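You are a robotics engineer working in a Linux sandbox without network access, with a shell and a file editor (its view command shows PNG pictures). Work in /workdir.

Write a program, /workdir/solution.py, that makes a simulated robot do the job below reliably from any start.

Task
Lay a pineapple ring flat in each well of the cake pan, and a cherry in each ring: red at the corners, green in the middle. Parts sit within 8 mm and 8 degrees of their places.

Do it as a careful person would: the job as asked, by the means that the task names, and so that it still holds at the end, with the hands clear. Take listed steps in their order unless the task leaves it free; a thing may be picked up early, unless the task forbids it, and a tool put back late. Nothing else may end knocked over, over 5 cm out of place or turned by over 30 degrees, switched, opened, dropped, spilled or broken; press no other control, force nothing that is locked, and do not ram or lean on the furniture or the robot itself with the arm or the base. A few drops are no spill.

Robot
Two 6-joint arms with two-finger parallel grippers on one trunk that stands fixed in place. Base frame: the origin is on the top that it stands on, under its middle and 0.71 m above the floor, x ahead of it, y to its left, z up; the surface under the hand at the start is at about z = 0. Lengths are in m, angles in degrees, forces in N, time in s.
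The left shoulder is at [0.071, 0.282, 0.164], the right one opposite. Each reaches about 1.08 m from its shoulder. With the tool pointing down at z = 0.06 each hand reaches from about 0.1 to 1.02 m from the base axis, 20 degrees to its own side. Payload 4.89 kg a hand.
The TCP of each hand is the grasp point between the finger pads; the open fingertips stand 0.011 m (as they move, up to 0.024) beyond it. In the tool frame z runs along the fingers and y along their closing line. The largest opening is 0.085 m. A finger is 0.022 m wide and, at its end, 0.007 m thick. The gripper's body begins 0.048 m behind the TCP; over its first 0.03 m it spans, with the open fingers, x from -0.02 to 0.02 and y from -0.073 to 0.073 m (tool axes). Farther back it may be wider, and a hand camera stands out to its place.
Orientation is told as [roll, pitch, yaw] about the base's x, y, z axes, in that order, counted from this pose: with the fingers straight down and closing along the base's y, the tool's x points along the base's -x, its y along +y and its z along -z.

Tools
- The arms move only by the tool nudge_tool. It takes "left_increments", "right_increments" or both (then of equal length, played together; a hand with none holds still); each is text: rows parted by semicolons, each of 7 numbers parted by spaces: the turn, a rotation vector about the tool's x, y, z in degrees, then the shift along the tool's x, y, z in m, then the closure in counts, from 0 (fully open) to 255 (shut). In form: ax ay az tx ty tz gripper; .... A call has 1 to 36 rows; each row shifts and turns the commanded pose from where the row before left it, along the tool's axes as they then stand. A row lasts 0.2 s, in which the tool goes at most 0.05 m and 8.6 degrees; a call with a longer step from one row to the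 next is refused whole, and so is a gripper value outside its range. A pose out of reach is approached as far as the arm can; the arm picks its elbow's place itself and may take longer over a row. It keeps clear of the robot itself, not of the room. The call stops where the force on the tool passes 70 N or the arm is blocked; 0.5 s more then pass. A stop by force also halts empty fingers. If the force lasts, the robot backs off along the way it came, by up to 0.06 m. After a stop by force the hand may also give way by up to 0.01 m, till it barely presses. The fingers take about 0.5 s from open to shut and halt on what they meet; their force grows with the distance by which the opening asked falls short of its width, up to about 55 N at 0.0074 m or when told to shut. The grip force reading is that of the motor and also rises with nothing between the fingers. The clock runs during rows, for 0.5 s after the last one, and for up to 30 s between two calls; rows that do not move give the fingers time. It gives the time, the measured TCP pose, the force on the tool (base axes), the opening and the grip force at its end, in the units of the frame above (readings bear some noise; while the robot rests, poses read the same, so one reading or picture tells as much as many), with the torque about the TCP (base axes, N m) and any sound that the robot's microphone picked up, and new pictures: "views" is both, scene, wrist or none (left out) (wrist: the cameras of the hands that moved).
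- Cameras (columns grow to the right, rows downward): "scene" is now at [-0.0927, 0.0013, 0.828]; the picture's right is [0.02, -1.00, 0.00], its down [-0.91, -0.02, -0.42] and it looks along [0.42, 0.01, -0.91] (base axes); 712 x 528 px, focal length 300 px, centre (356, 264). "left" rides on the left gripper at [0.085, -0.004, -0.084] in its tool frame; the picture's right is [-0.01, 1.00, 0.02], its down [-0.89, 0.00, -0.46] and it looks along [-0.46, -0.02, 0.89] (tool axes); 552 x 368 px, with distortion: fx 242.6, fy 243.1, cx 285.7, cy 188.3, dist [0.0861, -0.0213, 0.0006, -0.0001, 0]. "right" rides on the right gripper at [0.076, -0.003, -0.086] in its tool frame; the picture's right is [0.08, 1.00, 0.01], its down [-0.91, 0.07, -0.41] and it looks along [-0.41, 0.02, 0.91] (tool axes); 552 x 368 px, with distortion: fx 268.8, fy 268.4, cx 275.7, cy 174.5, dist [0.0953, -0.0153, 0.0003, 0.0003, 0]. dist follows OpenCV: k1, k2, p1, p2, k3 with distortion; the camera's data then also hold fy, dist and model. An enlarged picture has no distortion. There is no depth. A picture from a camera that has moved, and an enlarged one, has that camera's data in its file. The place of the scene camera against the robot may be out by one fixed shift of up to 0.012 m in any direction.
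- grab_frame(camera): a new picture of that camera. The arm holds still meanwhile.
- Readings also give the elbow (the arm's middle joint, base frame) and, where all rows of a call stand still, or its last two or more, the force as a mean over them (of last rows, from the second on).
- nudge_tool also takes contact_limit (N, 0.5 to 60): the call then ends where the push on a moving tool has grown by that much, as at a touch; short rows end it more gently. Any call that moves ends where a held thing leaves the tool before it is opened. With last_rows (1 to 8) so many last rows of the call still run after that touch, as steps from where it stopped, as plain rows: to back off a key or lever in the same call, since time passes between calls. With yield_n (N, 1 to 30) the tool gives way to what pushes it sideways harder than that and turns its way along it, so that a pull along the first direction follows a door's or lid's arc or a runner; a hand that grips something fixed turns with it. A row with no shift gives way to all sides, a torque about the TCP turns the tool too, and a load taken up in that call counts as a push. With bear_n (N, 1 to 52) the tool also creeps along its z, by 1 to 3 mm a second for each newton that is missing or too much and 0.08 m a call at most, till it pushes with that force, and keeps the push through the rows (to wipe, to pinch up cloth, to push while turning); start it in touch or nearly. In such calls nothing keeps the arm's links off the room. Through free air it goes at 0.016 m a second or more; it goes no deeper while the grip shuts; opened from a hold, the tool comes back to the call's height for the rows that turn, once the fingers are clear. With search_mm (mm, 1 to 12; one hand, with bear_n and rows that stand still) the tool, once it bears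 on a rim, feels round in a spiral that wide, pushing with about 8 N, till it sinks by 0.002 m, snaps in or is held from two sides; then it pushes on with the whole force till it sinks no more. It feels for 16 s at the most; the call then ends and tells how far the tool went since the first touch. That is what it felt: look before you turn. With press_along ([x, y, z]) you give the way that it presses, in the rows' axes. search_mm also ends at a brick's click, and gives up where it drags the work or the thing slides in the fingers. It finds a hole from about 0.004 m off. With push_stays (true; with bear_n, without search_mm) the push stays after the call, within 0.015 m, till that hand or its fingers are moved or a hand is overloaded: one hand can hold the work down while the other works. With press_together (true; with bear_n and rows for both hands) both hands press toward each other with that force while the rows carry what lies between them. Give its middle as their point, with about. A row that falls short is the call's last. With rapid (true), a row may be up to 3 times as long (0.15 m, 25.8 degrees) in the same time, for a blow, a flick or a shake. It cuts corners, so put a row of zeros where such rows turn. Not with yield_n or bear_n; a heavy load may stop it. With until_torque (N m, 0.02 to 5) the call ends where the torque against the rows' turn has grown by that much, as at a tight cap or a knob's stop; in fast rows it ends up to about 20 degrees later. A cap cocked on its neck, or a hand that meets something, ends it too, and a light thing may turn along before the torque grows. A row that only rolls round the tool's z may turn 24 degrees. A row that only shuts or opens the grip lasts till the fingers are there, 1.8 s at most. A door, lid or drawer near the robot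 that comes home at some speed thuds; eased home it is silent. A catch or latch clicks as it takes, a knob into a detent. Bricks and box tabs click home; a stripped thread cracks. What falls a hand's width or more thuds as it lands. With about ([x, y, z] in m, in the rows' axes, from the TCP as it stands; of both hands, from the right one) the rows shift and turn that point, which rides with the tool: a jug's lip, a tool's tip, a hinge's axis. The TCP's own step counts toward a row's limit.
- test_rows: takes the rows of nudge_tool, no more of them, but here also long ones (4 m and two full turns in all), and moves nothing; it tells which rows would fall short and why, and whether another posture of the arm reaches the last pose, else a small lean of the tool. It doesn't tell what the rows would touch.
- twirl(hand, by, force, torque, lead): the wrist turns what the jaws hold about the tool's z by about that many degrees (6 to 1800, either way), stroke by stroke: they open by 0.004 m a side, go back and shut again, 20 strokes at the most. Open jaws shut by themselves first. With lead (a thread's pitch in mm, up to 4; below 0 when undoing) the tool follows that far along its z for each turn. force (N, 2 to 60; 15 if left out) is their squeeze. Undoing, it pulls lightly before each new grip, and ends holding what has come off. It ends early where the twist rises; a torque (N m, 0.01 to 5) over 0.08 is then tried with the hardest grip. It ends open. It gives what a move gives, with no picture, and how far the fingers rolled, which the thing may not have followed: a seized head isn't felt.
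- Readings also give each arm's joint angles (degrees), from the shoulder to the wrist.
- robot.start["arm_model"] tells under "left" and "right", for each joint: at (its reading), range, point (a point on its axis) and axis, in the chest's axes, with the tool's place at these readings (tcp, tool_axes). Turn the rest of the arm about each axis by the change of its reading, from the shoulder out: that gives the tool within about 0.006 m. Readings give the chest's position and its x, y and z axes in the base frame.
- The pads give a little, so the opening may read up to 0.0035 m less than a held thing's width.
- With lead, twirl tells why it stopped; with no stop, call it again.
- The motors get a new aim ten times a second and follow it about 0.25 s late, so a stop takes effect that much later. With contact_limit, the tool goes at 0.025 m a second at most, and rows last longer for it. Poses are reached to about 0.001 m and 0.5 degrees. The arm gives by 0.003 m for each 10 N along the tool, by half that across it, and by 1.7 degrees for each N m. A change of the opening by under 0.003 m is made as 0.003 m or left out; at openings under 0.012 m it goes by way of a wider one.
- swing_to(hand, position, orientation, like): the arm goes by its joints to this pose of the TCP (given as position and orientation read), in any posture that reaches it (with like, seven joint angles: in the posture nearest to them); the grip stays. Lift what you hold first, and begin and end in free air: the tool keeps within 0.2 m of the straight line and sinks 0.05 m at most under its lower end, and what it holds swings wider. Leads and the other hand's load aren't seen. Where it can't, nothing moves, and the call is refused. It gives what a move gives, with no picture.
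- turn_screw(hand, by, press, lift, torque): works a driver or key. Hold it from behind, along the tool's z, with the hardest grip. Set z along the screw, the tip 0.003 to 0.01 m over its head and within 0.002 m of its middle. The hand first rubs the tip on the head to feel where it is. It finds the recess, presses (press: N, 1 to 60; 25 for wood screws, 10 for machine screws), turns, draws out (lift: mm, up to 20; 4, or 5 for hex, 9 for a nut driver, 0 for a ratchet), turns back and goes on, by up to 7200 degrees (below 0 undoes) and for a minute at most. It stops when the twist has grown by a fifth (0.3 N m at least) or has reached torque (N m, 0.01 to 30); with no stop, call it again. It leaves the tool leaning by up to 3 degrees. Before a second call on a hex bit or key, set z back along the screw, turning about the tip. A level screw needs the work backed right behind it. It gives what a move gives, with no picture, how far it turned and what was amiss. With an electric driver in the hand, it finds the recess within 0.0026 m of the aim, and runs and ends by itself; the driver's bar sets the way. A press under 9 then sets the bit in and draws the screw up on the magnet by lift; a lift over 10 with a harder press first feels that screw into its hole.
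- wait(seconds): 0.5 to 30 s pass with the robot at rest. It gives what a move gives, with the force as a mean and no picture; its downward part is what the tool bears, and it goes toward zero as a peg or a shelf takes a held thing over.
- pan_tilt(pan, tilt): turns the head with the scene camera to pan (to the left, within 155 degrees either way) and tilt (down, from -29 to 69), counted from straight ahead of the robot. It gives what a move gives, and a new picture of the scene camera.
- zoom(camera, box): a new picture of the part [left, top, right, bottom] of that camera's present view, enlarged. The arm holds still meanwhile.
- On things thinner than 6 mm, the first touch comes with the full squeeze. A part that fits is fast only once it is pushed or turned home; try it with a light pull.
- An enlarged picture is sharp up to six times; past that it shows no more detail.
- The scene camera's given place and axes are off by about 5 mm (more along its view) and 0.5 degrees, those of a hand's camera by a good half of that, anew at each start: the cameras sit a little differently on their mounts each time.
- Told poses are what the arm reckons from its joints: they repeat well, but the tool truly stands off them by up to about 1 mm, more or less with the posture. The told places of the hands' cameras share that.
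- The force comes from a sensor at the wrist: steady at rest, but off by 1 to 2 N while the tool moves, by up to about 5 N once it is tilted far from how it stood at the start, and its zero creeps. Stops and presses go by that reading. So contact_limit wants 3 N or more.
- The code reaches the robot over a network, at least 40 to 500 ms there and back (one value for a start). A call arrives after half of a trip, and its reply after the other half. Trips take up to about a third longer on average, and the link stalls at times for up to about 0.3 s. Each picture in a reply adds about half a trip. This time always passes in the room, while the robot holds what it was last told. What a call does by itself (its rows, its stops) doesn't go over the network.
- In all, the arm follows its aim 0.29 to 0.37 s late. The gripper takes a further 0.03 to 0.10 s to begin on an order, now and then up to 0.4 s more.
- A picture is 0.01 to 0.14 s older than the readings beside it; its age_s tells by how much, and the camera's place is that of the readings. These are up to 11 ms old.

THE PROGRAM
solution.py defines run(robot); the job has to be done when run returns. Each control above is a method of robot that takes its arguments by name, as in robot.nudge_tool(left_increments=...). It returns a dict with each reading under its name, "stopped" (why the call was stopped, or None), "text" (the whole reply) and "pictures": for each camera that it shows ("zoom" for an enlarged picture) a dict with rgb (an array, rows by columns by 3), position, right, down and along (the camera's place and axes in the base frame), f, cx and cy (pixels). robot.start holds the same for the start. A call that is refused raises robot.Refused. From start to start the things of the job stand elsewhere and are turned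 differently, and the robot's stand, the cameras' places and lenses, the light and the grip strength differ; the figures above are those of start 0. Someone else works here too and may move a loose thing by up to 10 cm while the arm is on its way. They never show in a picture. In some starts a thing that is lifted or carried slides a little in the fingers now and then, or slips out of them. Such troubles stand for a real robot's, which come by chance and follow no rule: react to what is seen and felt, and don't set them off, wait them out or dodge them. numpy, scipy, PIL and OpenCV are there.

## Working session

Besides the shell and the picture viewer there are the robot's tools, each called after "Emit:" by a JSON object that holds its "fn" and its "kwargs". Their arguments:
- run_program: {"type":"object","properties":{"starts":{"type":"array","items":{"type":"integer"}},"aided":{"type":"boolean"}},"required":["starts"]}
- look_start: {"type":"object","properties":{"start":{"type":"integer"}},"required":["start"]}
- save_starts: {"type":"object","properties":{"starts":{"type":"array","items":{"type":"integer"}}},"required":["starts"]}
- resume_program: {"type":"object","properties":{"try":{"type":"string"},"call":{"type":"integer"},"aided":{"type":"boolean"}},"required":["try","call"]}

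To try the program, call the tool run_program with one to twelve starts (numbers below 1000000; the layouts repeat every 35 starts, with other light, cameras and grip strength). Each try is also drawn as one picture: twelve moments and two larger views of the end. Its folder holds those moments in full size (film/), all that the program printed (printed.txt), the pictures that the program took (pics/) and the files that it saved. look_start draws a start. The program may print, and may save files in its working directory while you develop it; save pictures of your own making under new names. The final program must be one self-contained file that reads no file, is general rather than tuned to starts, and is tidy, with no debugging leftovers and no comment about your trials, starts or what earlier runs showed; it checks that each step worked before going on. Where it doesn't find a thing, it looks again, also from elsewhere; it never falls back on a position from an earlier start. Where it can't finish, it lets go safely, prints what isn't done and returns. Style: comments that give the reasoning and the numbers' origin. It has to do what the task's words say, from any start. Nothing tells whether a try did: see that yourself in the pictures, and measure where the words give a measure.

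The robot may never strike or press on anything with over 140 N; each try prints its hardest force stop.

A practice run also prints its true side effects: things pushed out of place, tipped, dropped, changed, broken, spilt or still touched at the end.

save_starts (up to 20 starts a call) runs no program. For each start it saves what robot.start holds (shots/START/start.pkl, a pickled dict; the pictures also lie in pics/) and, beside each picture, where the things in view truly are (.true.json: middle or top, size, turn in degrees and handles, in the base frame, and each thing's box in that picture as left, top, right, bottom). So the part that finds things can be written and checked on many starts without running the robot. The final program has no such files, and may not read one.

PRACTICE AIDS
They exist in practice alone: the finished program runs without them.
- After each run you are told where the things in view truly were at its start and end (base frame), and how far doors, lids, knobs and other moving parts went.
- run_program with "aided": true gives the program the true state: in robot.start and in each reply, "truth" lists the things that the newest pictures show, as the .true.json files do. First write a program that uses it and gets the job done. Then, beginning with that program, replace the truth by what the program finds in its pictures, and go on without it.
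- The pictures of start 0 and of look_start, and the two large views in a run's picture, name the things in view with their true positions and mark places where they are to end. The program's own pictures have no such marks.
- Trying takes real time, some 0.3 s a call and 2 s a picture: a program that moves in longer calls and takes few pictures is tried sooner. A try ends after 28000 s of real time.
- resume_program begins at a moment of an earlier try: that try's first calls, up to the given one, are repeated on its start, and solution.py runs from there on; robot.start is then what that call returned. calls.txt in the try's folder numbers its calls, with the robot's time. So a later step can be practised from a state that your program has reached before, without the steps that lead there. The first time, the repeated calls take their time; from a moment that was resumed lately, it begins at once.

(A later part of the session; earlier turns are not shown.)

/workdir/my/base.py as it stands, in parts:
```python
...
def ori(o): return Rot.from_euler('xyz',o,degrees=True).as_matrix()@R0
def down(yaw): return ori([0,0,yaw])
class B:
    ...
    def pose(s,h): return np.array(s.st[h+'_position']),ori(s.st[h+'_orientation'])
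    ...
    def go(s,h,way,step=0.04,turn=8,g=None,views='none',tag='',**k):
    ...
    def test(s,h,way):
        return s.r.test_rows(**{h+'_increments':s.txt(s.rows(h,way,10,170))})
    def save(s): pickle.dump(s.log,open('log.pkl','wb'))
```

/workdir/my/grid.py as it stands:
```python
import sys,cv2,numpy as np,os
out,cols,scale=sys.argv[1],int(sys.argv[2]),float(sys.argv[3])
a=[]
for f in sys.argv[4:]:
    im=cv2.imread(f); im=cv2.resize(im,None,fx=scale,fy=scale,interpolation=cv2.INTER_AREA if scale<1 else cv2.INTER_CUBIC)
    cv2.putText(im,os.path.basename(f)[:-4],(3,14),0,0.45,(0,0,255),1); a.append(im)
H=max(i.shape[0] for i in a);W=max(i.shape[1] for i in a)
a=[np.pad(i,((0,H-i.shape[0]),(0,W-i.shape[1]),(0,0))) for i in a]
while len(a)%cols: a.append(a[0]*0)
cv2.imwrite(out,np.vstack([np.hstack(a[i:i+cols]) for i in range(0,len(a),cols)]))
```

View /workdir/my/a.png

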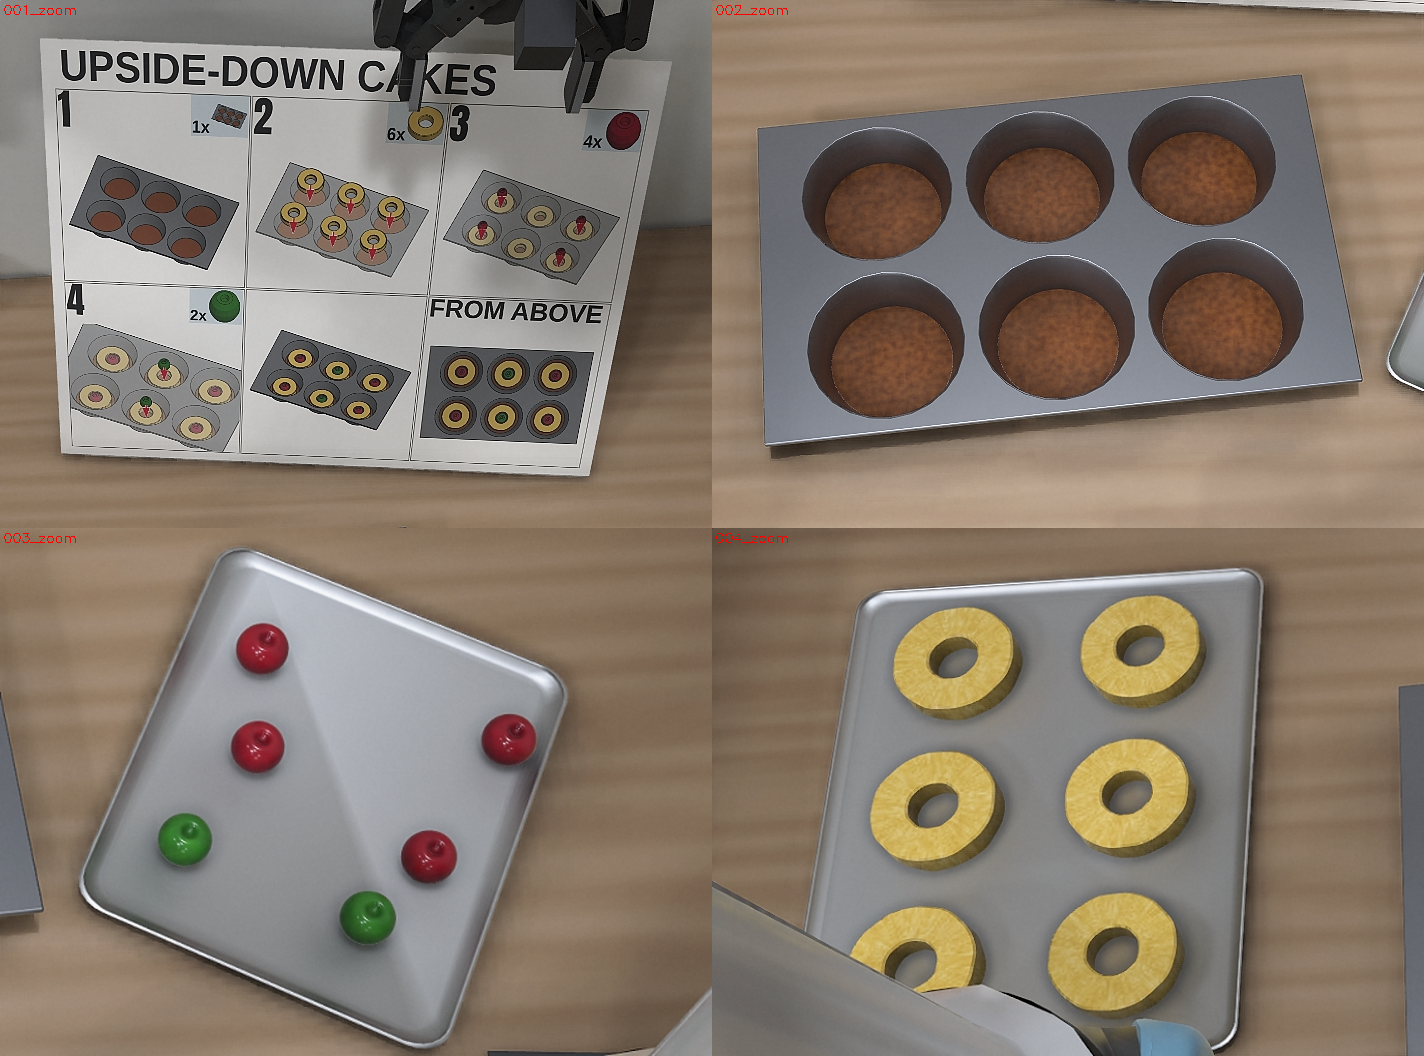

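View /workdir/my/b.png

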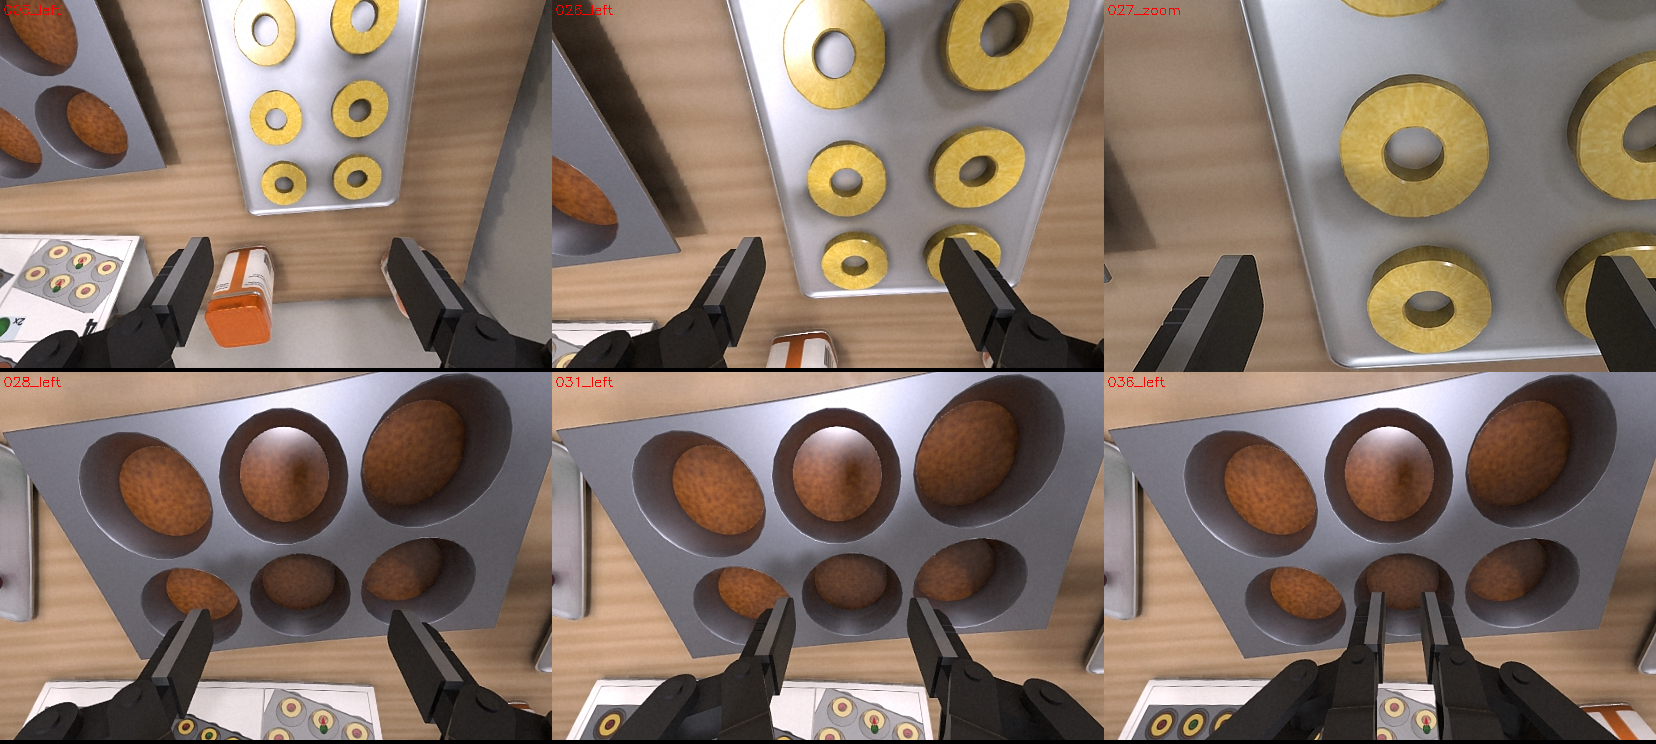

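```bash
cd /workdir; cat > my/cam.py <<'E'
import numpy as np, cv2, json
def load(path):
    c=json.load(open(path+'.json')); c={k:(np.array(v) if isinstance(v,list) else v) for k,v in c.items()}
    c['rgb']=cv2.imread(path+'.png')[...,::-1].copy(); return c
def proj(c,P):
    q=(np.asarray(P)-c['position'])@np.array([c['right'],c['down'],c['along']]).T
    x,y=q[...,0]/q[...,2],q[...,1]/q[...,2]
    if 'dist' in c:
        k1,k2,p1,p2,k3=c['dist']; r=x*x+y*y; s=1+k1*r+k2*r*r
        x,y=x*s+2*p1*x*y+p2*(r+2*x*x),y*s+p1*(r+2*y*y)+2*p2*x*y
    return np.stack([c['f']*x+c['cx'],c.get('fy',c['f'])*y+c['cy']],-1)
def hit(c,uv,z):
    uv=np.array(uv,float).reshape(-1,1,2)
    K=np.array([[c['f'],0,c['cx']],[0,c.get('fy',c['f']),c['cy']],[0,0,1]])
    n=cv2.undistortPoints(uv,K,np.array(c.get('dist',np.zeros(5)),float)).reshape(-1,2)
    d=np.c_[n,np.ones(len(n))]@np.array([c['right'],c['down'],c['along']])
    return c['position']+d*((z-c['position'][2])/d[:,2:])
E
cat > my/m1.py <<'E'
from cam import *
from scipy.ndimage import map_coordinates, gaussian_filter
from scipy.optimize import least_squares
def fit(c,img,xy,z,r,w,sign):
    a=np.linspace(0,2*np.pi,120,endpoint=False); u=np.c_[np.cos(a),np.sin(a)]
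    for it in range(4):
        t=np.linspace(-w,w,41)
        P=np.concatenate([xy+u[:,None]*(r+t)[None,:,None],np.full((120,41,1),z)],2)
        uv=proj(c,P)-0.5; v=map_coordinates(img,[uv[...,1],uv[...,0]],order=1)
        k=(np.gradient(v,axis=1)*sign).argmax(1); E=P[np.arange(120),k,:2]
        s=least_squares(lambda p:np.linalg.norm(E-p[:2],axis=1)-p[2],[*xy,r],loss='cauchy',f_scale=0.0003)
        xy,r=s.x[:2],s.x[2]; w*=0.7
    return xy.round(4),round(r*2,4),np.median(abs(s.fun)).round(5)
c=load('../runs/004_start0/pics/002_zoom'); f=gaussian_filter(c['rgb'].astype(float),(1,1,0))
for uv in [(165,193),(328,177),(490,161),(174,344),(345,327),(514,309)]:
    xy=hit(c,uv,0.032)[0,:2]
    a=fit(c,f[...,2],xy,0.032,0.042,0.004,1)
    print(a,fit(c,f[...,0]-f[...,2],a[0],0.005,0.035,0.004,-1))
c=load('../runs/004_start0/pics/004_zoom'); f=gaussian_filter(c['rgb'].astype(float),(1,1,0))
for uv in [(241,129),(428,117),(221,277),(415,264)]:
    xy=hit(c,uv,0.0165)[0,:2]
    print(fit(c,f[...,1]-f[...,2],xy,0.0165,0.029,0.003,-1),fit(c,f[...,1]-f[...,2],xy,0.0165,0.012,0.003,1))
c=load('../runs/004_start0/pics/028_left'); f=gaussian_filter(c['rgb'].astype(float),(1,1,0))
for uv in [(150,125),(284,110),(435,90),(300,222)]:
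    xy=hit(c,uv,0.032)[0,:2]
    a=fit(c,f[...,2],xy,0.032,0.042,0.008,1)
    print(a,fit(c,f[...,0],a[0],0.005,0.035,0.004,-1))
E
cd my; python3 m1.py
```

```text
(array([0.328, 0.141]), np.float64(0.0888), np.float64(0.00014)) (array([0.3283, 0.1409]), np.float64(0.0705), np.float64(0.00023))
(array([0.3411, 0.0442]), np.float64(0.0889), np.float64(0.00019)) (array([0.3415, 0.0441]), np.float64(0.0704), np.float64(0.00023))
(array([ 0.3542, -0.0527]), np.float64(0.0888), np.float64(0.00024)) (array([ 0.3543, -0.0527]), np.float64(0.0706), np.float64(0.0002))
(array([0.231, 0.128]), np.float64(0.089), np.float64(0.00013)) (array([0.2314, 0.1279]), np.float64(0.0703), np.float64(0.00016))
(array([0.244 , 0.0312]), np.float64(0.089), np.float64(0.0002)) (array([0.2444, 0.0311]), np.float64(0.0704), np.float64(0.00015))
(array([ 0.257 , -0.0656]), np.float64(0.089), np.float64(0.00021)) (array([ 0.2575, -0.0657]), np.float64(0.0702), np.float64(0.00015))
(array([0.3931, 0.4488]), np.float64(0.0601), np.float64(0.00016)) (array([0.3931, 0.4489]), np.float64(0.0244), np.float64(0.00011))
(array([0.4019, 0.3556]), np.float64(0.06), np.float64(0.00016)) (array([0.402 , 0.3557]), np.float64(0.0243), np.float64(0.00015))
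(array([0.3094, 0.4408]), np.float64(0.06), np.float64(0.00016)) (array([0.3094, 0.4408]), np.float64(0.0243), np.float64(0.00014))
(array([0.3182, 0.3476]), np.float64(0.06), np.float64(0.00015)) (array([0.3183, 0.3476]), np.float64(0.0242), np.float64(0.00011))
(array([ 0.2419, -0.0768]), np.float64(0.0899), np.float64(0.00034)) (array([ 0.2416, -0.076 ]), np.float64(0.072), np.float64(0.00026))
(array([0.2292, 0.0213]), np.float64(0.0905), np.float64(0.00012)) (array([0.2292, 0.0214]), np.float64(0.0718), np.float64(0.00014))
(array([0.2165, 0.1199]), np.float64(0.0907), np.float64(0.00015)) (array([0.2165, 0.119 ]), np.float64(0.0719), np.float64(0.00026))
(array([0.328 , 0.0339]), np.float64(0.0895), np.float64(0.0003)) (array([0.3265, 0.0339]), np.float64(0.0715), np.float64(0.00051))
```

Emit:
{"fn": "save_starts", "kwargs": {"starts": [35,70,105,38,73,47,82]}}

```text
shots/35: start.pkl, pics/000_scene.true.json, pics/000_right.true.json, pics/000_left.true.json
shots/70: start.pkl, pics/000_scene.true.json, pics/000_right.true.json, pics/000_left.true.json
shots/105: start.pkl, pics/000_scene.true.json, pics/000_right.true.json, pics/000_left.true.json
shots/38: start.pkl, pics/000_scene.true.json, pics/000_right.true.json, pics/000_left.true.json
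shots/73: start.pkl, pics/000_scene.true.json, pics/000_right.true.json, pics/000_left.true.json
shots/47: start.pkl, pics/000_scene.true.json, pics/000_right.true.json, pics/000_left.true.json
shots/82: start.pkl, pics/000_scene.true.json, pics/000_right.true.json, pics/000_left.true.json
```

```bash
cd /workdir; python3 -c "
import json,pickle
for s in (0,35,70,105,3,38,73,12,47,82):
    T=json.load(open(f'shots/{s}/pics/000_scene.true.json'))['things']; d=pickle.load(open(f'shots/{s}/start.pkl','rb'))
    print(s,[(t['centre'],t['size'],t['yaw']) for t in T[:2]],d['left_position'],d['pictures']['left']['f'])
"
```

```text
0 [([0.281, 0.027, 0.016], [0.336, 0.204, 0.033], -83.0), ([0.216, 0.424, 0.01], [0.058, 0.058, 0.013], 95.0)] [0.5024, 0.3204, 0.2601] 242.6
35 [([0.281, 0.027, 0.016], [0.336, 0.204, 0.033], -83.0), ([0.216, 0.424, 0.01], [0.058, 0.058, 0.013], 95.0)] [0.489, 0.275, 0.3498] 269.1
70 [([0.281, 0.027, 0.016], [0.336, 0.204, 0.033], -83.0), ([0.216, 0.424, 0.01], [0.058, 0.058, 0.013], 95.0)] [0.4947, 0.3497, 0.3337] 215.2
105 [([0.281, 0.027, 0.016], [0.336, 0.204, 0.033], -83.0), ([0.216, 0.424, 0.01], [0.058, 0.058, 0.013], 95.0)] [0.4637, 0.3149, 0.2575] 256.7
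3 [([0.243, -0.016, 0.005], [0.325, 0.197, 0.029], -161.0), ([0.066, 0.252, 0.001], [0.056, 0.056, 0.012], 115.0)] [0.5095, 0.2351, 0.3459] 244.5
38 [([0.243, -0.016, 0.005], [0.325, 0.197, 0.029], -161.0), ([0.066, 0.252, 0.001], [0.056, 0.056, 0.012], 115.0)] [0.5311, 0.181, 0.3149] 249.4
73 [([0.243, -0.016, 0.005], [0.325, 0.197, 0.029], -161.0), ([0.066, 0.252, 0.001], [0.056, 0.056, 0.012], 115.0)] [0.5016, 0.2516, 0.3351] 226.0
12 [([0.31, 0.084, 0.01], [0.357, 0.216, 0.035], -92.0), ([0.239, 0.472, 0.003], [0.062, 0.062, 0.014], 93.0)] [0.2128, 0.6308, 0.3236] 250.4
47 [([0.31, 0.084, 0.01], [0.357, 0.216, 0.035], -92.0), ([0.239, 0.472, 0.003], [0.062, 0.062, 0.014], 93.0)] [0.2105, 0.6296, 0.2671] 269.2
82 [([0.31, 0.084, 0.01], [0.357, 0.216, 0.035], -92.0), ([0.245, 0.372, 0.003], [0.062, 0.062, 0.014], 140.0)] [0.5352, 0.3789, 0.248] 255.3
```

```bash
cd /workdir; cat my/base.py > solution.py; cat >> solution.py <<'E'
def tip(w): return 0.011+np.sqrt(0.0575**2-(w/2-0.0055)**2)-0.044
def cnt(w): return int(round((0.0852-w)/0.000334))
def show(b,box,name):
    z=b.r.zoom(camera='scene',box=box)
    t=z.get('truth'); t=t['things'] if isinstance(t,dict) else t
    print('   truth',[(a['name'],a['centre'],a['size'],a['tilt'],a['foot_top_z']) for a in t or [] if name in a['name']])
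def run(robot):
    b=B(robot); h='left'
    D=down(0)
    ring=np.array([0.392,0.345]); zt=0.0165
    z=zt-0.007+tip(0.058)
    b.go(h,[([*ring,0.2],D),([*ring,0.07],D)],g=cnt(0.072))
    b.go(h,[([*ring,z],D)],step=0.01,views='wrist')
    b.go(h,[([*ring,z],D)],step=0.01)
    for w in (0.0635,0.060,0.0565):
        b.go(h,[([*ring,z],D)],g=cnt(w),tag=str(w))
    b.go(h,[([*ring,0.09],D)],step=0.015,views='wrist')
    a=np.radians(-83); u=np.array([np.cos(a),np.sin(a)]); v=np.array([-u[1],u[0]])
    W=np.array([0.281,0.027])-0.097*u+0.0485*v
    b.go(h,[([*W,0.09],D)],views='wrist')
    b.go(h,[([*W,0.062],D)],step=0.01,views='wrist')
    b.go(h,[([*W,0.031],D)],step=0.002,contact_limit=3,views='wrist')
    show(b,[280,210,360,280],'ring')
    p,_=b.pose(h)
    b.go(h,[([*W,p[2]+0.005],D)],step=0.005)
    b.go(h,[([*W,p[2]+0.005],D)],g=cnt(0.061),views='wrist')
    b.go(h,[([*W,0.10],D)],step=0.015,views='wrist')
    b.go(h,[([0.35,0.1,0.15],D)])
    C=np.array([0.323,-0.251]); zc=0.013
    z=zc-0.004+tip(0.02)
    b.go(h,[([*C,0.12],D),([*C,0.07],D)],g=cnt(0.034),views='wrist')
    b.go(h,[([*C,z],D)],step=0.01,views='wrist')
    b.go(h,[([*C,z],D)],step=0.01)
    for w in (0.026,0.0225,0.019):
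        b.go(h,[([*C,z],D)],g=cnt(w),tag=str(w))
    b.go(h,[([*C,0.09],D)],step=0.015,views='wrist')
    b.go(h,[([*W,0.09],D)],views='wrist')
    t=b.st['truth']; t=t['things'] if isinstance(t,dict) else t
    print(t)
    r=min([a for a in t if 'ring' in a['name']],key=lambda a:np.linalg.norm(a['centre'][:2]-W))
    W=np.array(r['centre'][:2])
    b.go(h,[([*W,0.06],D)],step=0.01,views='wrist')
    b.go(h,[([*W,0.035],D)],step=0.002,contact_limit=3,views='wrist')
    p,_=b.pose(h)
    b.go(h,[([*W,p[2]+0.001],D)],step=0.005)
    b.go(h,[([*W,p[2]+0.001],D)],g=cnt(0.027),views='wrist')
    b.go(h,[([*W,0.10],D)],step=0.015,views='wrist')
    b.go(h,[([0.4,0.3,0.25],D)])
    show(b,[280,210,360,280],'e')
    b.save()
E
```

```text
(no output)
```

Emit:
{"fn": "run_program", "kwargs": {"starts": [0], "aided": true}}

```text
start 0: the program ran to its end; ended at 49 s after 30 calls; force stops 0; side effects: none; picture: runs/006_start0/film.png
truly, at the start (base frame, m): grey cake pan middle [0.281, 0.027, 0.016], turned -83.0 degrees; pineapple ring middle [0.216, 0.424, 0.01], turned 95.0 degrees; pineapple ring middle [0.224, 0.33, 0.01], turned 142.0 degrees; pineapple ring middle [0.3, 0.431, 0.01], turned -171.0 degrees; pineapple ring middle [0.308, 0.338, 0.01], turned -124.0 degrees; pineapple ring middle [0.383, 0.439, 0.01], turned -77.0 degrees; pineapple ring middle [0.392, 0.345, 0.01], turned -30.0 degrees; red cherry middle [0.284, -0.345, 0.013], turned -78.0 degrees; green cherry middle [0.239, -0.212, 0.013], turned -114.0 degrees; red cherry middle [0.28, -0.245, 0.013], turned -29.0 degrees; red cherry middle [0.323, -0.251, 0.013], turned 83.0 degrees; green cherry middle [0.208, -0.28, 0.013], turned 21.0 degrees; red cherry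 middle [0.234, -0.307, 0.013], turned -95.0 degrees; lid middle [0.542, 0.289, 0.1], turned 101.0 degrees; tea tin middle [0.542, 0.289, 0.052], turned 101.0 degrees; cake leaflet middle [0.566, -0.074, 0.124], turned -92.0 degrees
truly, at the end (base frame, m): grey cake pan middle [0.281, 0.026, 0.016], turned -83.0 degrees; pineapple ring middle [0.216, 0.424, 0.01], turned 95.0 degrees; pineapple ring middle [0.224, 0.33, 0.01], turned 142.0 degrees; pineapple ring middle [0.3, 0.431, 0.01], turned -171.0 degrees; pineapple ring middle [0.308, 0.338, 0.01], turned -124.0 degrees; pineapple ring middle [0.383, 0.439, 0.01], turned -77.0 degrees; pineapple ring middle [0.318, 0.128, 0.01], turned -30.0 degrees; red cherry middle [0.284, -0.345, 0.013], turned -78.0 degrees; green cherry middle [0.239, -0.212, 0.013], turned -114.0 degrees; red cherry middle [0.28, -0.245, 0.013], turned -29.0 degrees; red cherry middle [0.317, 0.128, 0.013], turned 81.0 degrees; green cherry middle [0.208, -0.28, 0.013], turned 21.0 degrees; red cherry middle [0.234, -0.307, 0.013], turned -95.0 degrees; lid middle [0.542, 0.289, 0.1], turned 101.0 degrees; cake leaflet middle [0.566, -0.074, 0.124], turned -92.0 degrees; tea tin middle [0.542, 0.289, 0.052], turned 101.0 degrees
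]}, {'name': 'lid', 'centre': [0.542, 0.289, 0.1], 'size': [0.076, 0.076, 0.017], 'yaw': 101.0, 'tilt': 0, 'foot_top_z': [0.091, 0.108]}]
 left to [0.318 0.128 0.06 ] at [0.3182, 0.128, 0.0598] [0.0, 0.1, 0.0] F [0.2, 0.1, 1.0] w 0.0201 4.0 J [28.4, -0.1, 0.0, 137.2, 137.1, 90.0, 28.4] t 39.7 None
 left to [0.318 0.128 0.035] at [0.3184, 0.128, 0.041] [0.0, 0.0, 0.0] F [0.3, -0.1, 0.6] w 0.0201 3.8 J [28.4, 2.8, 0.0, 138.4, 141.2, 90.0, 28.4] t 42.8 stopped in row 12 (left hand): the force on the tool changed by as much as was asked; the commanded pose now lies on the row's line, as far along as the tool got
 left to [0.318 0.128 0.042] at [0.3172, 0.1279, 0.0421] [0.0, 0.0, 0.0] F [0.1, -0.1, 0.1] w 0.0201 3.3 J [28.5, 2.5, 0.0, 138.5, 141.0, 90.0, 28.4] t 43.9 None
 left to [0.318 0.128 0.042] at [0.3184, 0.1279, 0.0419] [0.0, 0.0, 0.0] F [-0.2, 0.2, 0.3] w 0.0276 0.1 J [28.4, 2.6, 0.0, 138.4, 141.0, 90.0, 28.4] t 45.0 None
 left to [0.318 0.128 0.1  ] at [0.3177, 0.1278, 0.1001] [0.0, 0.0, 0.0] F [0.0, 0.0, 0.4] w 0.0276 0.0 J [28.4, -5.4, 0.0, 134.1, 128.7, 90.0, 28.4] t 46.7 None
 left to [0.4  0.3  0.25] at [0.3996, 0.3002, 0.2505] [-0.1, 0.0, 0.0] F [0.2, 0.1, 0.8] w 0.0276 0.0 J [-2.5, -20.9, 0.0, 121.0, 100.0, 89.9, -2.6] t 48.9 None
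   truth [('grey cake pan', [0.281, 0.026, 0.016], [0.336, 0.204, 0.033], 0, [0.0, 0.032]), ('pineapple ring', [0.216, 0.424, 0.01], [0.058, 0.058, 0.013], 0, [0.003, 0.017]), ('pineapple ring', [0.224, 0.33, 0.01], [0.058, 0.058, 0.013], 0, [0.003, 0.017]), ('pineapple ring', [0.3, 0.431, 0.01], [0.058, 0.058, 0.013], 0, [0.003, 0.017]), ('pineapple ring', [0.308, 0.338, 0.01], [0.058, 0.058, 0.013], 0, [0.003, 0.017]), ('pineapple ring', [0.383, 0.439, 0.01], [0.058, 0.058, 0.013], 0, [0.003, 0.017]), ('pineapple ring', [0.318, 0.128, 0.01], [0.058, 0.058, 0.013], 0, [0.003, 0.017]), ('red cherry', [0.284, -0.345, 0.013], [0.021, 0.02, 0.019], 0, [0.003, 0.023]), ('green cherry', [0.239, -0.212, 0.013], [0.021, 0.02, 0.019], 0, [0.003, 0.023]), ('red cherry', [0.28, -0.245, 0.013], [0.021, 0.02, 0.019], 0, [0.003, 0.023]), ('red cherry', [0.317, 0.128, 0.013], [0.021, 0.02, 0.019], 0, [0.004, 0.023]), ('green cherry', [0.208, -0.28, 0.013], [0.021, 0.02, 0.019], 0, [0.003, 0.023]), ('red cherry', [0.234, -0.307, 0.013], [0.021, 0.02, 0.019], 0, [0.003, 0.023]), ('cake leaflet', [0.566, -0.074, 0.124], [0.396, 0.181, 0.25], 0, [0.0, 0.249]), ('tea tin', [0.542, 0.289, 0.052], [0.069, 0.069, 0.106], 0, [0.0, 0.105])]
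```

```bash
cd /workdir; grep -v "^\[{\|truth" runs/006_start0/printed.txt | sed 's/ J \[[^]]*\]//' | cut -c1-170; ls runs/006_start0/pics/*.png | xargs -n1 basename | tr '\n' ' '; python3 my/grid.py my/a.png 4 0.75 $(ls runs/006_start0/pics/*.png | grep -v 000_ | grep left)
```

```text
 left to [0.392 0.345 0.07 ] at [0.3918, 0.3448, 0.0703] [0.0, 0.1, 0.0] F [-0.4, -0.4, 0.7] w 0.0723 0.2 t 2.6 None
 left to [0.392 0.345 0.029] at [0.392, 0.3448, 0.0288] [0.0, 0.0, 0.0] F [0.0, -0.1, 0.4] w 0.0723 0.0 t 4.4 None
 left to [0.392 0.345 0.029] at [0.3921, 0.3448, 0.0288] [0.0, 0.0, 0.0] F [0.3, -0.2, 0.7] w 0.0723 0.2 t 5.4 None
0.0635 left to [0.392 0.345 0.029] at [0.3921, 0.3448, 0.0288] [0.0, 0.0, 0.0] F [0.1, -0.1, 0.4] w 0.0633 0.1 t 6.4 None
0.06 left to [0.392 0.345 0.029] at [0.3921, 0.3458, 0.0297] [0.0, 0.0, 0.0] F [0.2, -0.8, 0.2] w 0.0603 0.1 t 7.4 None
0.0565 left to [0.392 0.345 0.029] at [0.3927, 0.3446, 0.0295] [0.0, 0.0, 0.0] F [0.2, -0.1, 2.7] w 0.0579 7.8 t 9.0 None
 left to [0.392 0.345 0.09 ] at [0.3909, 0.3455, 0.0894] [0.0, 0.0, 0.0] F [-0.3, 0.1, -0.4] w 0.0579 7.8 t 10.8 None
 left to [0.3173 0.1292 0.09  ] at [0.3178, 0.1291, 0.0899] [0.2, -0.1, 0.0] F [0.0, -0.6, 0.2] w 0.0579 7.8 t 12.8 None
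 left to [0.3173 0.1292 0.062 ] at [0.3173, 0.1289, 0.0615] [0.0, 0.0, 0.0] F [-0.1, 0.4, 0.3] w 0.0579 8.0 t 14.3 None
 left to [0.3173 0.1292 0.031 ] at [0.3169, 0.1293, 0.0432] [0.0, 0.0, 0.0] F [-0.5, 0.2, 0.2] w 0.0579 7.5 t 17.4 stopped in row 12 (left hand): the force on the tool ch
 left to [0.3173 0.1292 0.0482] at [0.3181, 0.1284, 0.0482] [0.0, 0.0, 0.0] F [0.4, 0.2, 0.5] w 0.0579 7.8 t 18.8 None
 left to [0.3173 0.1292 0.0482] at [0.3171, 0.1291, 0.0483] [0.0, 0.0, 0.0] F [0.2, -0.1, 0.3] w 0.0609 0.0 t 20.6 None
 left to [0.3173 0.1292 0.1   ] at [0.317, 0.1293, 0.0998] [-0.1, 0.0, 0.0] F [-0.1, 0.2, 0.0] w 0.0609 0.1 t 22.2 None
 left to [0.35 0.1  0.15] at [0.35, 0.1008, 0.1503] [0.0, 0.0, 0.0] F [-0.5, -0.3, -0.1] w 0.0609 0.1 t 23.4 None
 left to [ 0.323 -0.251  0.07 ] at [0.3234, -0.2515, 0.0703] [0.0, 0.0, 0.0] F [0.3, 0.0, 0.5] w 0.0336 0.0 t 26.4 None
 left to [ 0.323  -0.251   0.0333] at [0.3234, -0.251, 0.0335] [0.0, 0.0, 0.0] F [0.2, -0.1, -0.2] w 0.0336 0.0 t 28.1 None
 left to [ 0.323  -0.251   0.0333] at [0.3235, -0.251, 0.0335] [0.0, 0.0, 0.0] F [0.4, -0.3, -0.2] w 0.0336 0.0 t 29.1 None
0.026 left to [ 0.323  -0.251   0.0333] at [0.3223, -0.251, 0.0335] [0.0, 0.0, 0.0] F [0.5, 0.1, -0.4] w 0.0255 0.0 t 30.3 None
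0.0225 left to [ 0.323  -0.251   0.0333] at [0.3233, -0.2509, 0.0327] [0.0, 0.0, 0.0] F [0.4, -0.4, -0.3] w 0.0228 0.1 t 32.0 None
0.019 left to [ 0.323  -0.251   0.0333] at [0.3235, -0.251, 0.0336] [0.0, 0.0, 0.0] F [0.8, -0.4, 0.4] w 0.0201 3.6 t 33.6 None
 left to [ 0.323 -0.251  0.09 ] at [0.3223, -0.251, 0.0895] [0.0, 0.0, 0.0] F [-0.2, -0.1, -0.3] w 0.0201 3.3 t 35.2 None
 left to [0.3173 0.1292 0.09  ] at [0.3171, 0.1289, 0.0906] [-0.3, 0.0, 0.0] F [0.1, 0.0, 0.9] w 0.0201 3.6 t 38.1 None
 left to [0.318 0.128 0.06 ] at [0.3182, 0.128, 0.0598] [0.0, 0.1, 0.0] F [0.2, 0.1, 1.0] w 0.0201 4.0 t 39.7 None
 left to [0.318 0.128 0.035] at [0.3184, 0.128, 0.041] [0.0, 0.0, 0.0] F [0.3, -0.1, 0.6] w 0.0201 3.8 t 42.8 stopped in row 12 (left hand): the force on the tool changed
 left to [0.318 0.128 0.042] at [0.3172, 0.1279, 0.0421] [0.0, 0.0, 0.0] F [0.1, -0.1, 0.1] w 0.0201 3.3 t 43.9 None
 left to [0.318 0.128 0.042] at [0.3184, 0.1279, 0.0419] [0.0, 0.0, 0.0] F [-0.2, 0.2, 0.3] w 0.0276 0.1 t 45.0 None
 left to [0.318 0.128 0.1  ] at [0.3177, 0.1278, 0.1001] [0.0, 0.0, 0.0] F [0.0, 0.0, 0.4] w 0.0276 0.0 t 46.7 None
 left to [0.4  0.3  0.25] at [0.3996, 0.3002, 0.2505] [-0.1, 0.0, 0.0] F [0.2, 0.1, 0.8] w 0.0276 0.0 t 48.9 None
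000_left.png 000_right.png 000_scene.png 002_left.png 008_left.png 010_left.png 011_left.png 012_left.png 014_zoom.png 016_left.png 017_left.png 020_left.png 021_left.png 027_left.png 029_left.png 030_left.png 031_left.png 034_left.png 035_left.png 038_zoom.png 
```

View /workdir/my/a.png

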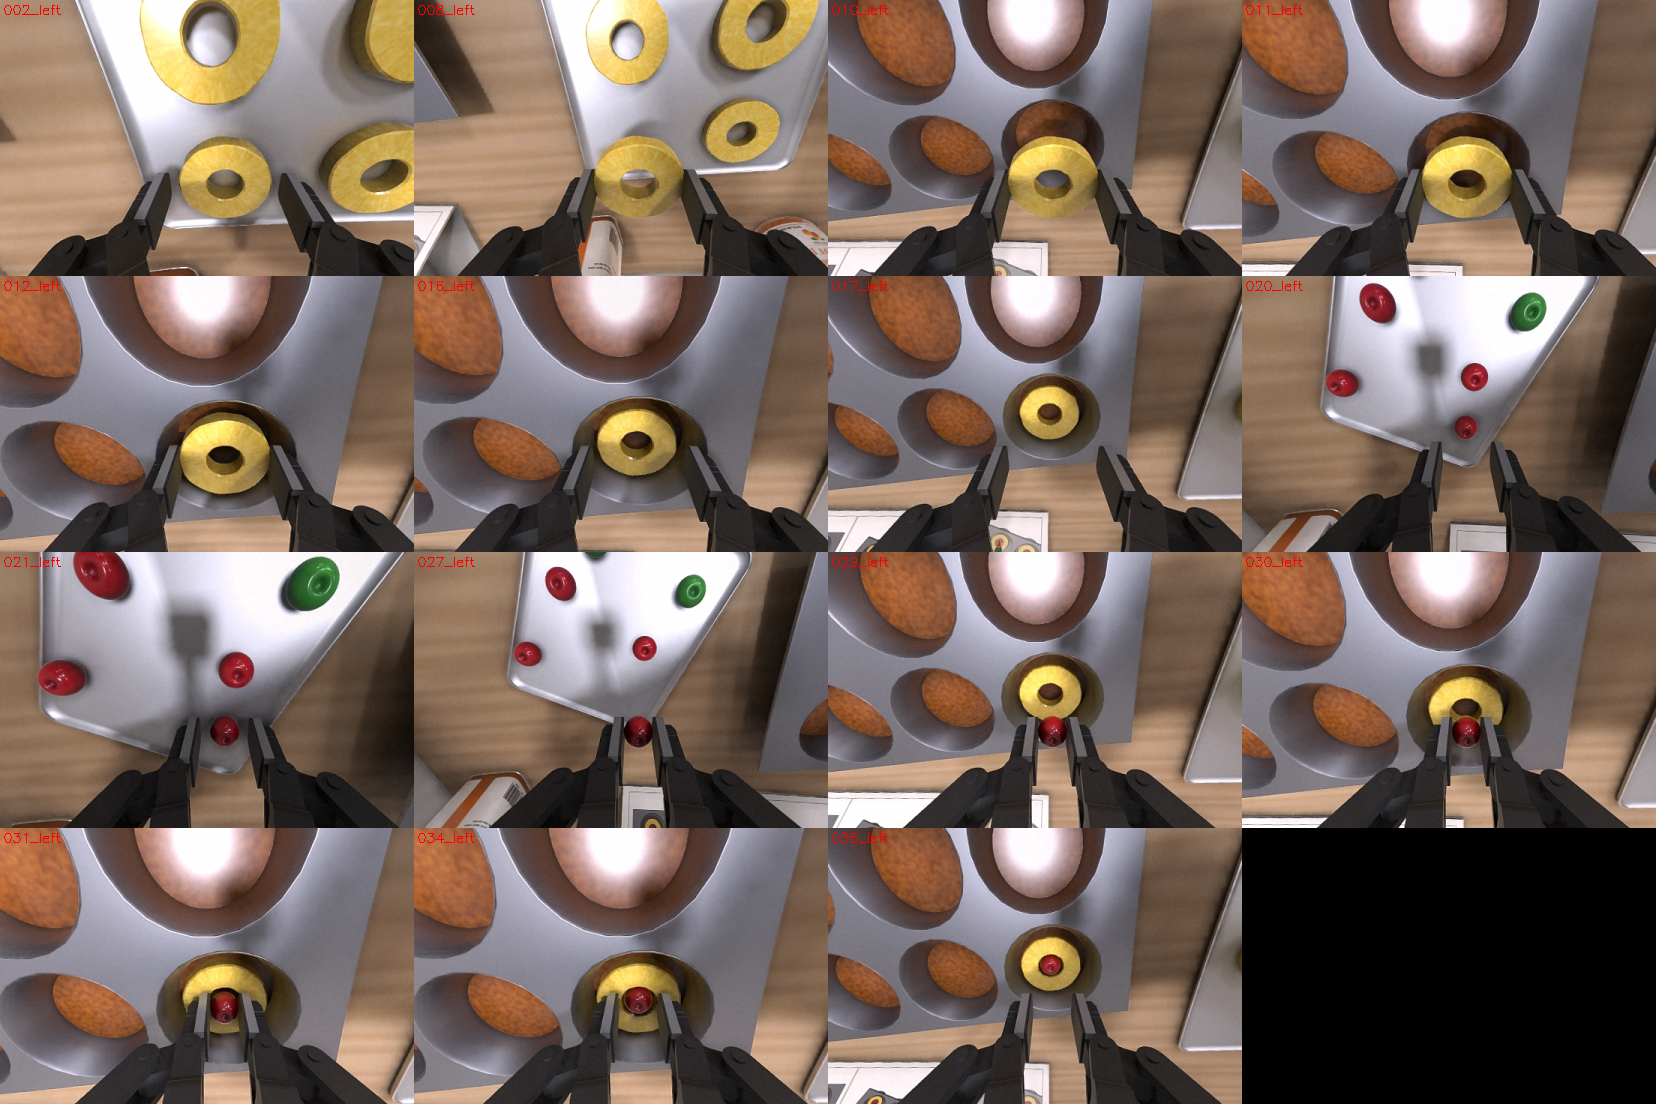

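```bash
cd /workdir; cat > my/top.py <<'E'
from cam import *
xs=np.arange(0.85,-0.25,-0.0062); ys=np.arange(0.95,-0.95,-0.0062)
X,Y=np.meshgrid(xs,ys,indexing='ij'); P=np.stack([X,Y,0*X-0.004],-1); a=[]
for s in range(35):
    c=load(f'../shots/{s}/pics/000_scene'); uv=proj(c,P).astype(np.float32)
    im=cv2.remap(c['rgb'],uv[...,0],uv[...,1],cv2.INTER_LINEAR)
    im=np.clip(im*(130/im.mean()),0,255).astype(np.uint8)
    for y in (-.7,-.6,-.5,.5,.6,.7): im[::2,np.abs(ys-y).argmin()]=(255,0,0) if abs(y)==.6 else (0,0,255)
    cv2.putText(im,str(s),(140,170),0,0.6,(255,255,0),2); a.append(im)
cv2.imwrite('a.png',np.vstack([np.hstack(a[i:i+5]) for i in range(0,35,5)])[...,::-1])
E
cd my; python3 top.py
```

```text
(no output)
```

View /workdir/my/a.png

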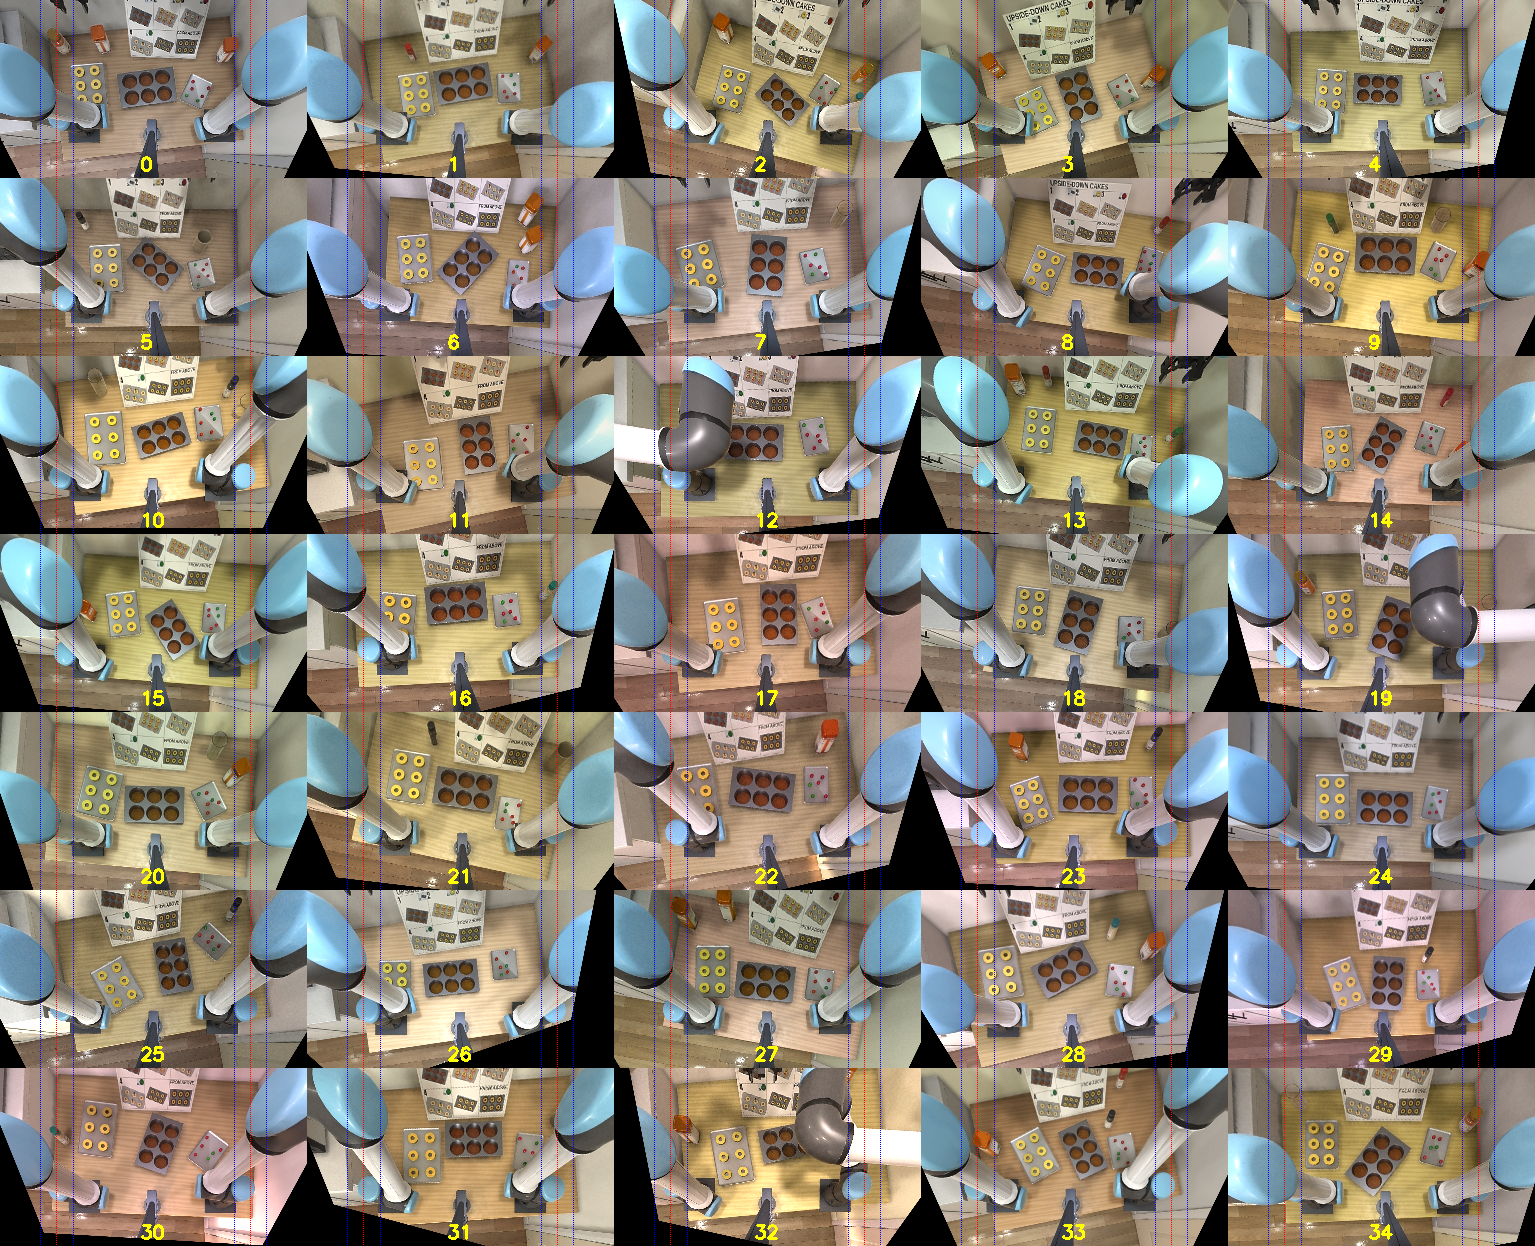

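```bash
cd /workdir; cat my/base.py > solution.py; cat >> solution.py <<'E'
import re
def run(robot):
    b=B(robot); out=[]
    b.go('right',[([0.5,-0.2,0.36],down(0)),([0.40,-0.42,0.36],down(0))])
    b.go('left',[([0.45,0.3,0.25],down(0))])
    def t(kind,p0,p1,yaw,tilt):
        R=ori([0,tilt,yaw]); p0=np.array(p0); p1=np.array(p1)
        txt=b.test('left',[([p0[0],p0[1],0.25],ori([0,0,yaw])),(p0,R),(p1,R)])['text']
        out.append((kind,p0,p1,yaw,tilt,txt))
    for tilt in (0,15,30,45,-20):
        for yaw in ((0,90,-90,-150) if tilt==0 else (0,35,-35,70,-70) if tilt>0 else (-150,)):
            for z in (0.02,0.07,0.13,0.22,0.33):
                t('own',[0.42,0.42,z],[0.12,0.42,z],yaw,tilt)
    for y in (0.15,0.08,0,-0.08,-0.16,-0.24,-0.32,-0.40):
        for z in (0.025,0.12):
            for yaw,tilt in ((-90,0),(0,0),(0,20)):
                t('cross',[0.36,y,z],[0.0,y,z],yaw,tilt)
    pickle.dump(out,open('reach.pkl','wb'))
E
```

```text
(no output)
```

Emit:
{"fn": "run_program", "kwargs": {"starts": [0], "aided": true}}

```text
start 0: the program ran to its end; ended at 21 s after 150 calls; force stops 0; side effects: none; picture: runs/007_start0/film.png
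truly, at the start (base frame, m): grey cake pan middle [0.281, 0.027, 0.016], turned -83.0 degrees; pineapple ring middle [0.216, 0.424, 0.01], turned 95.0 degrees; pineapple ring middle [0.224, 0.33, 0.01], turned 142.0 degrees; pineapple ring middle [0.3, 0.431, 0.01], turned -171.0 degrees; pineapple ring middle [0.308, 0.338, 0.01], turned -124.0 degrees; pineapple ring middle [0.383, 0.439, 0.01], turned -77.0 degrees; pineapple ring middle [0.392, 0.345, 0.01], turned -30.0 degrees; red cherry middle [0.284, -0.345, 0.013], turned -78.0 degrees; green cherry middle [0.239, -0.212, 0.013], turned -114.0 degrees; red cherry middle [0.28, -0.245, 0.013], turned -29.0 degrees; red cherry middle [0.323, -0.251, 0.013], turned 83.0 degrees; green cherry middle [0.208, -0.28, 0.013], turned 21.0 degrees; red cherry middle [0.234, -0.307, 0.013], turned -95.0 degrees; lid middle [0.542, 0.289, 0.1], turned 101.0 degrees; tea tin middle [0.542, 0.289, 0.052], turned 101.0 degrees; cake leaflet middle [0.566, -0.074, 0.124], turned -92.0 degrees
truly, at the end (base frame, m): grey cake pan middle [0.281, 0.027, 0.016], turned -83.0 degrees; pineapple ring middle [0.216, 0.424, 0.01], turned 95.0 degrees; pineapple ring middle [0.224, 0.33, 0.01], turned 142.0 degrees; pineapple ring middle [0.3, 0.431, 0.01], turned -171.0 degrees; pineapple ring middle [0.308, 0.338, 0.01], turned -124.0 degrees; pineapple ring middle [0.383, 0.439, 0.01], turned -77.0 degrees; pineapple ring middle [0.392, 0.345, 0.01], turned -30.0 degrees; red cherry middle [0.284, -0.345, 0.013], turned -78.0 degrees; green cherry middle [0.239, -0.212, 0.013], turned -114.0 degrees; red cherry middle [0.28, -0.245, 0.013], turned -29.0 degrees; red cherry middle [0.323, -0.251, 0.013], turned 83.0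 degrees; green cherry middle [0.208, -0.28, 0.013], turned 21.0 degrees; red cherry middle [0.234, -0.307, 0.013], turned -95.0 degrees; lid middle [0.542, 0.289, 0.1], turned 101.0 degrees; tea tin middle [0.542, 0.289, 0.052], turned 101.0 degrees; lid middle [0.477, -0.431, 0.1], turned 96.0 degrees
 right to [ 0.4  -0.42  0.36] at [0.4183, -0.3627, 0.3603] [0.4, -0.1, 0.3] F [0.1, 0.0, -0.3] w 0.0852 0.1 J [-12.9, -21.2, 0.0, 105.1, 83.9, 89.6, -13.2] t 3.7 stopped in row 10 (right hand): the arm was blocked; the commanded pose is now the measured one
 left to [0.45 0.3  0.25] at [0.4501, 0.2999, 0.2506] [0.0, -0.1, -0.1] F [-0.2, 0.5, 0.2] w 0.0852 0.0 J [-2.0, -13.2, 0.0, 115.8, 102.7, 90.0, -2.1] t 4.9 None
```

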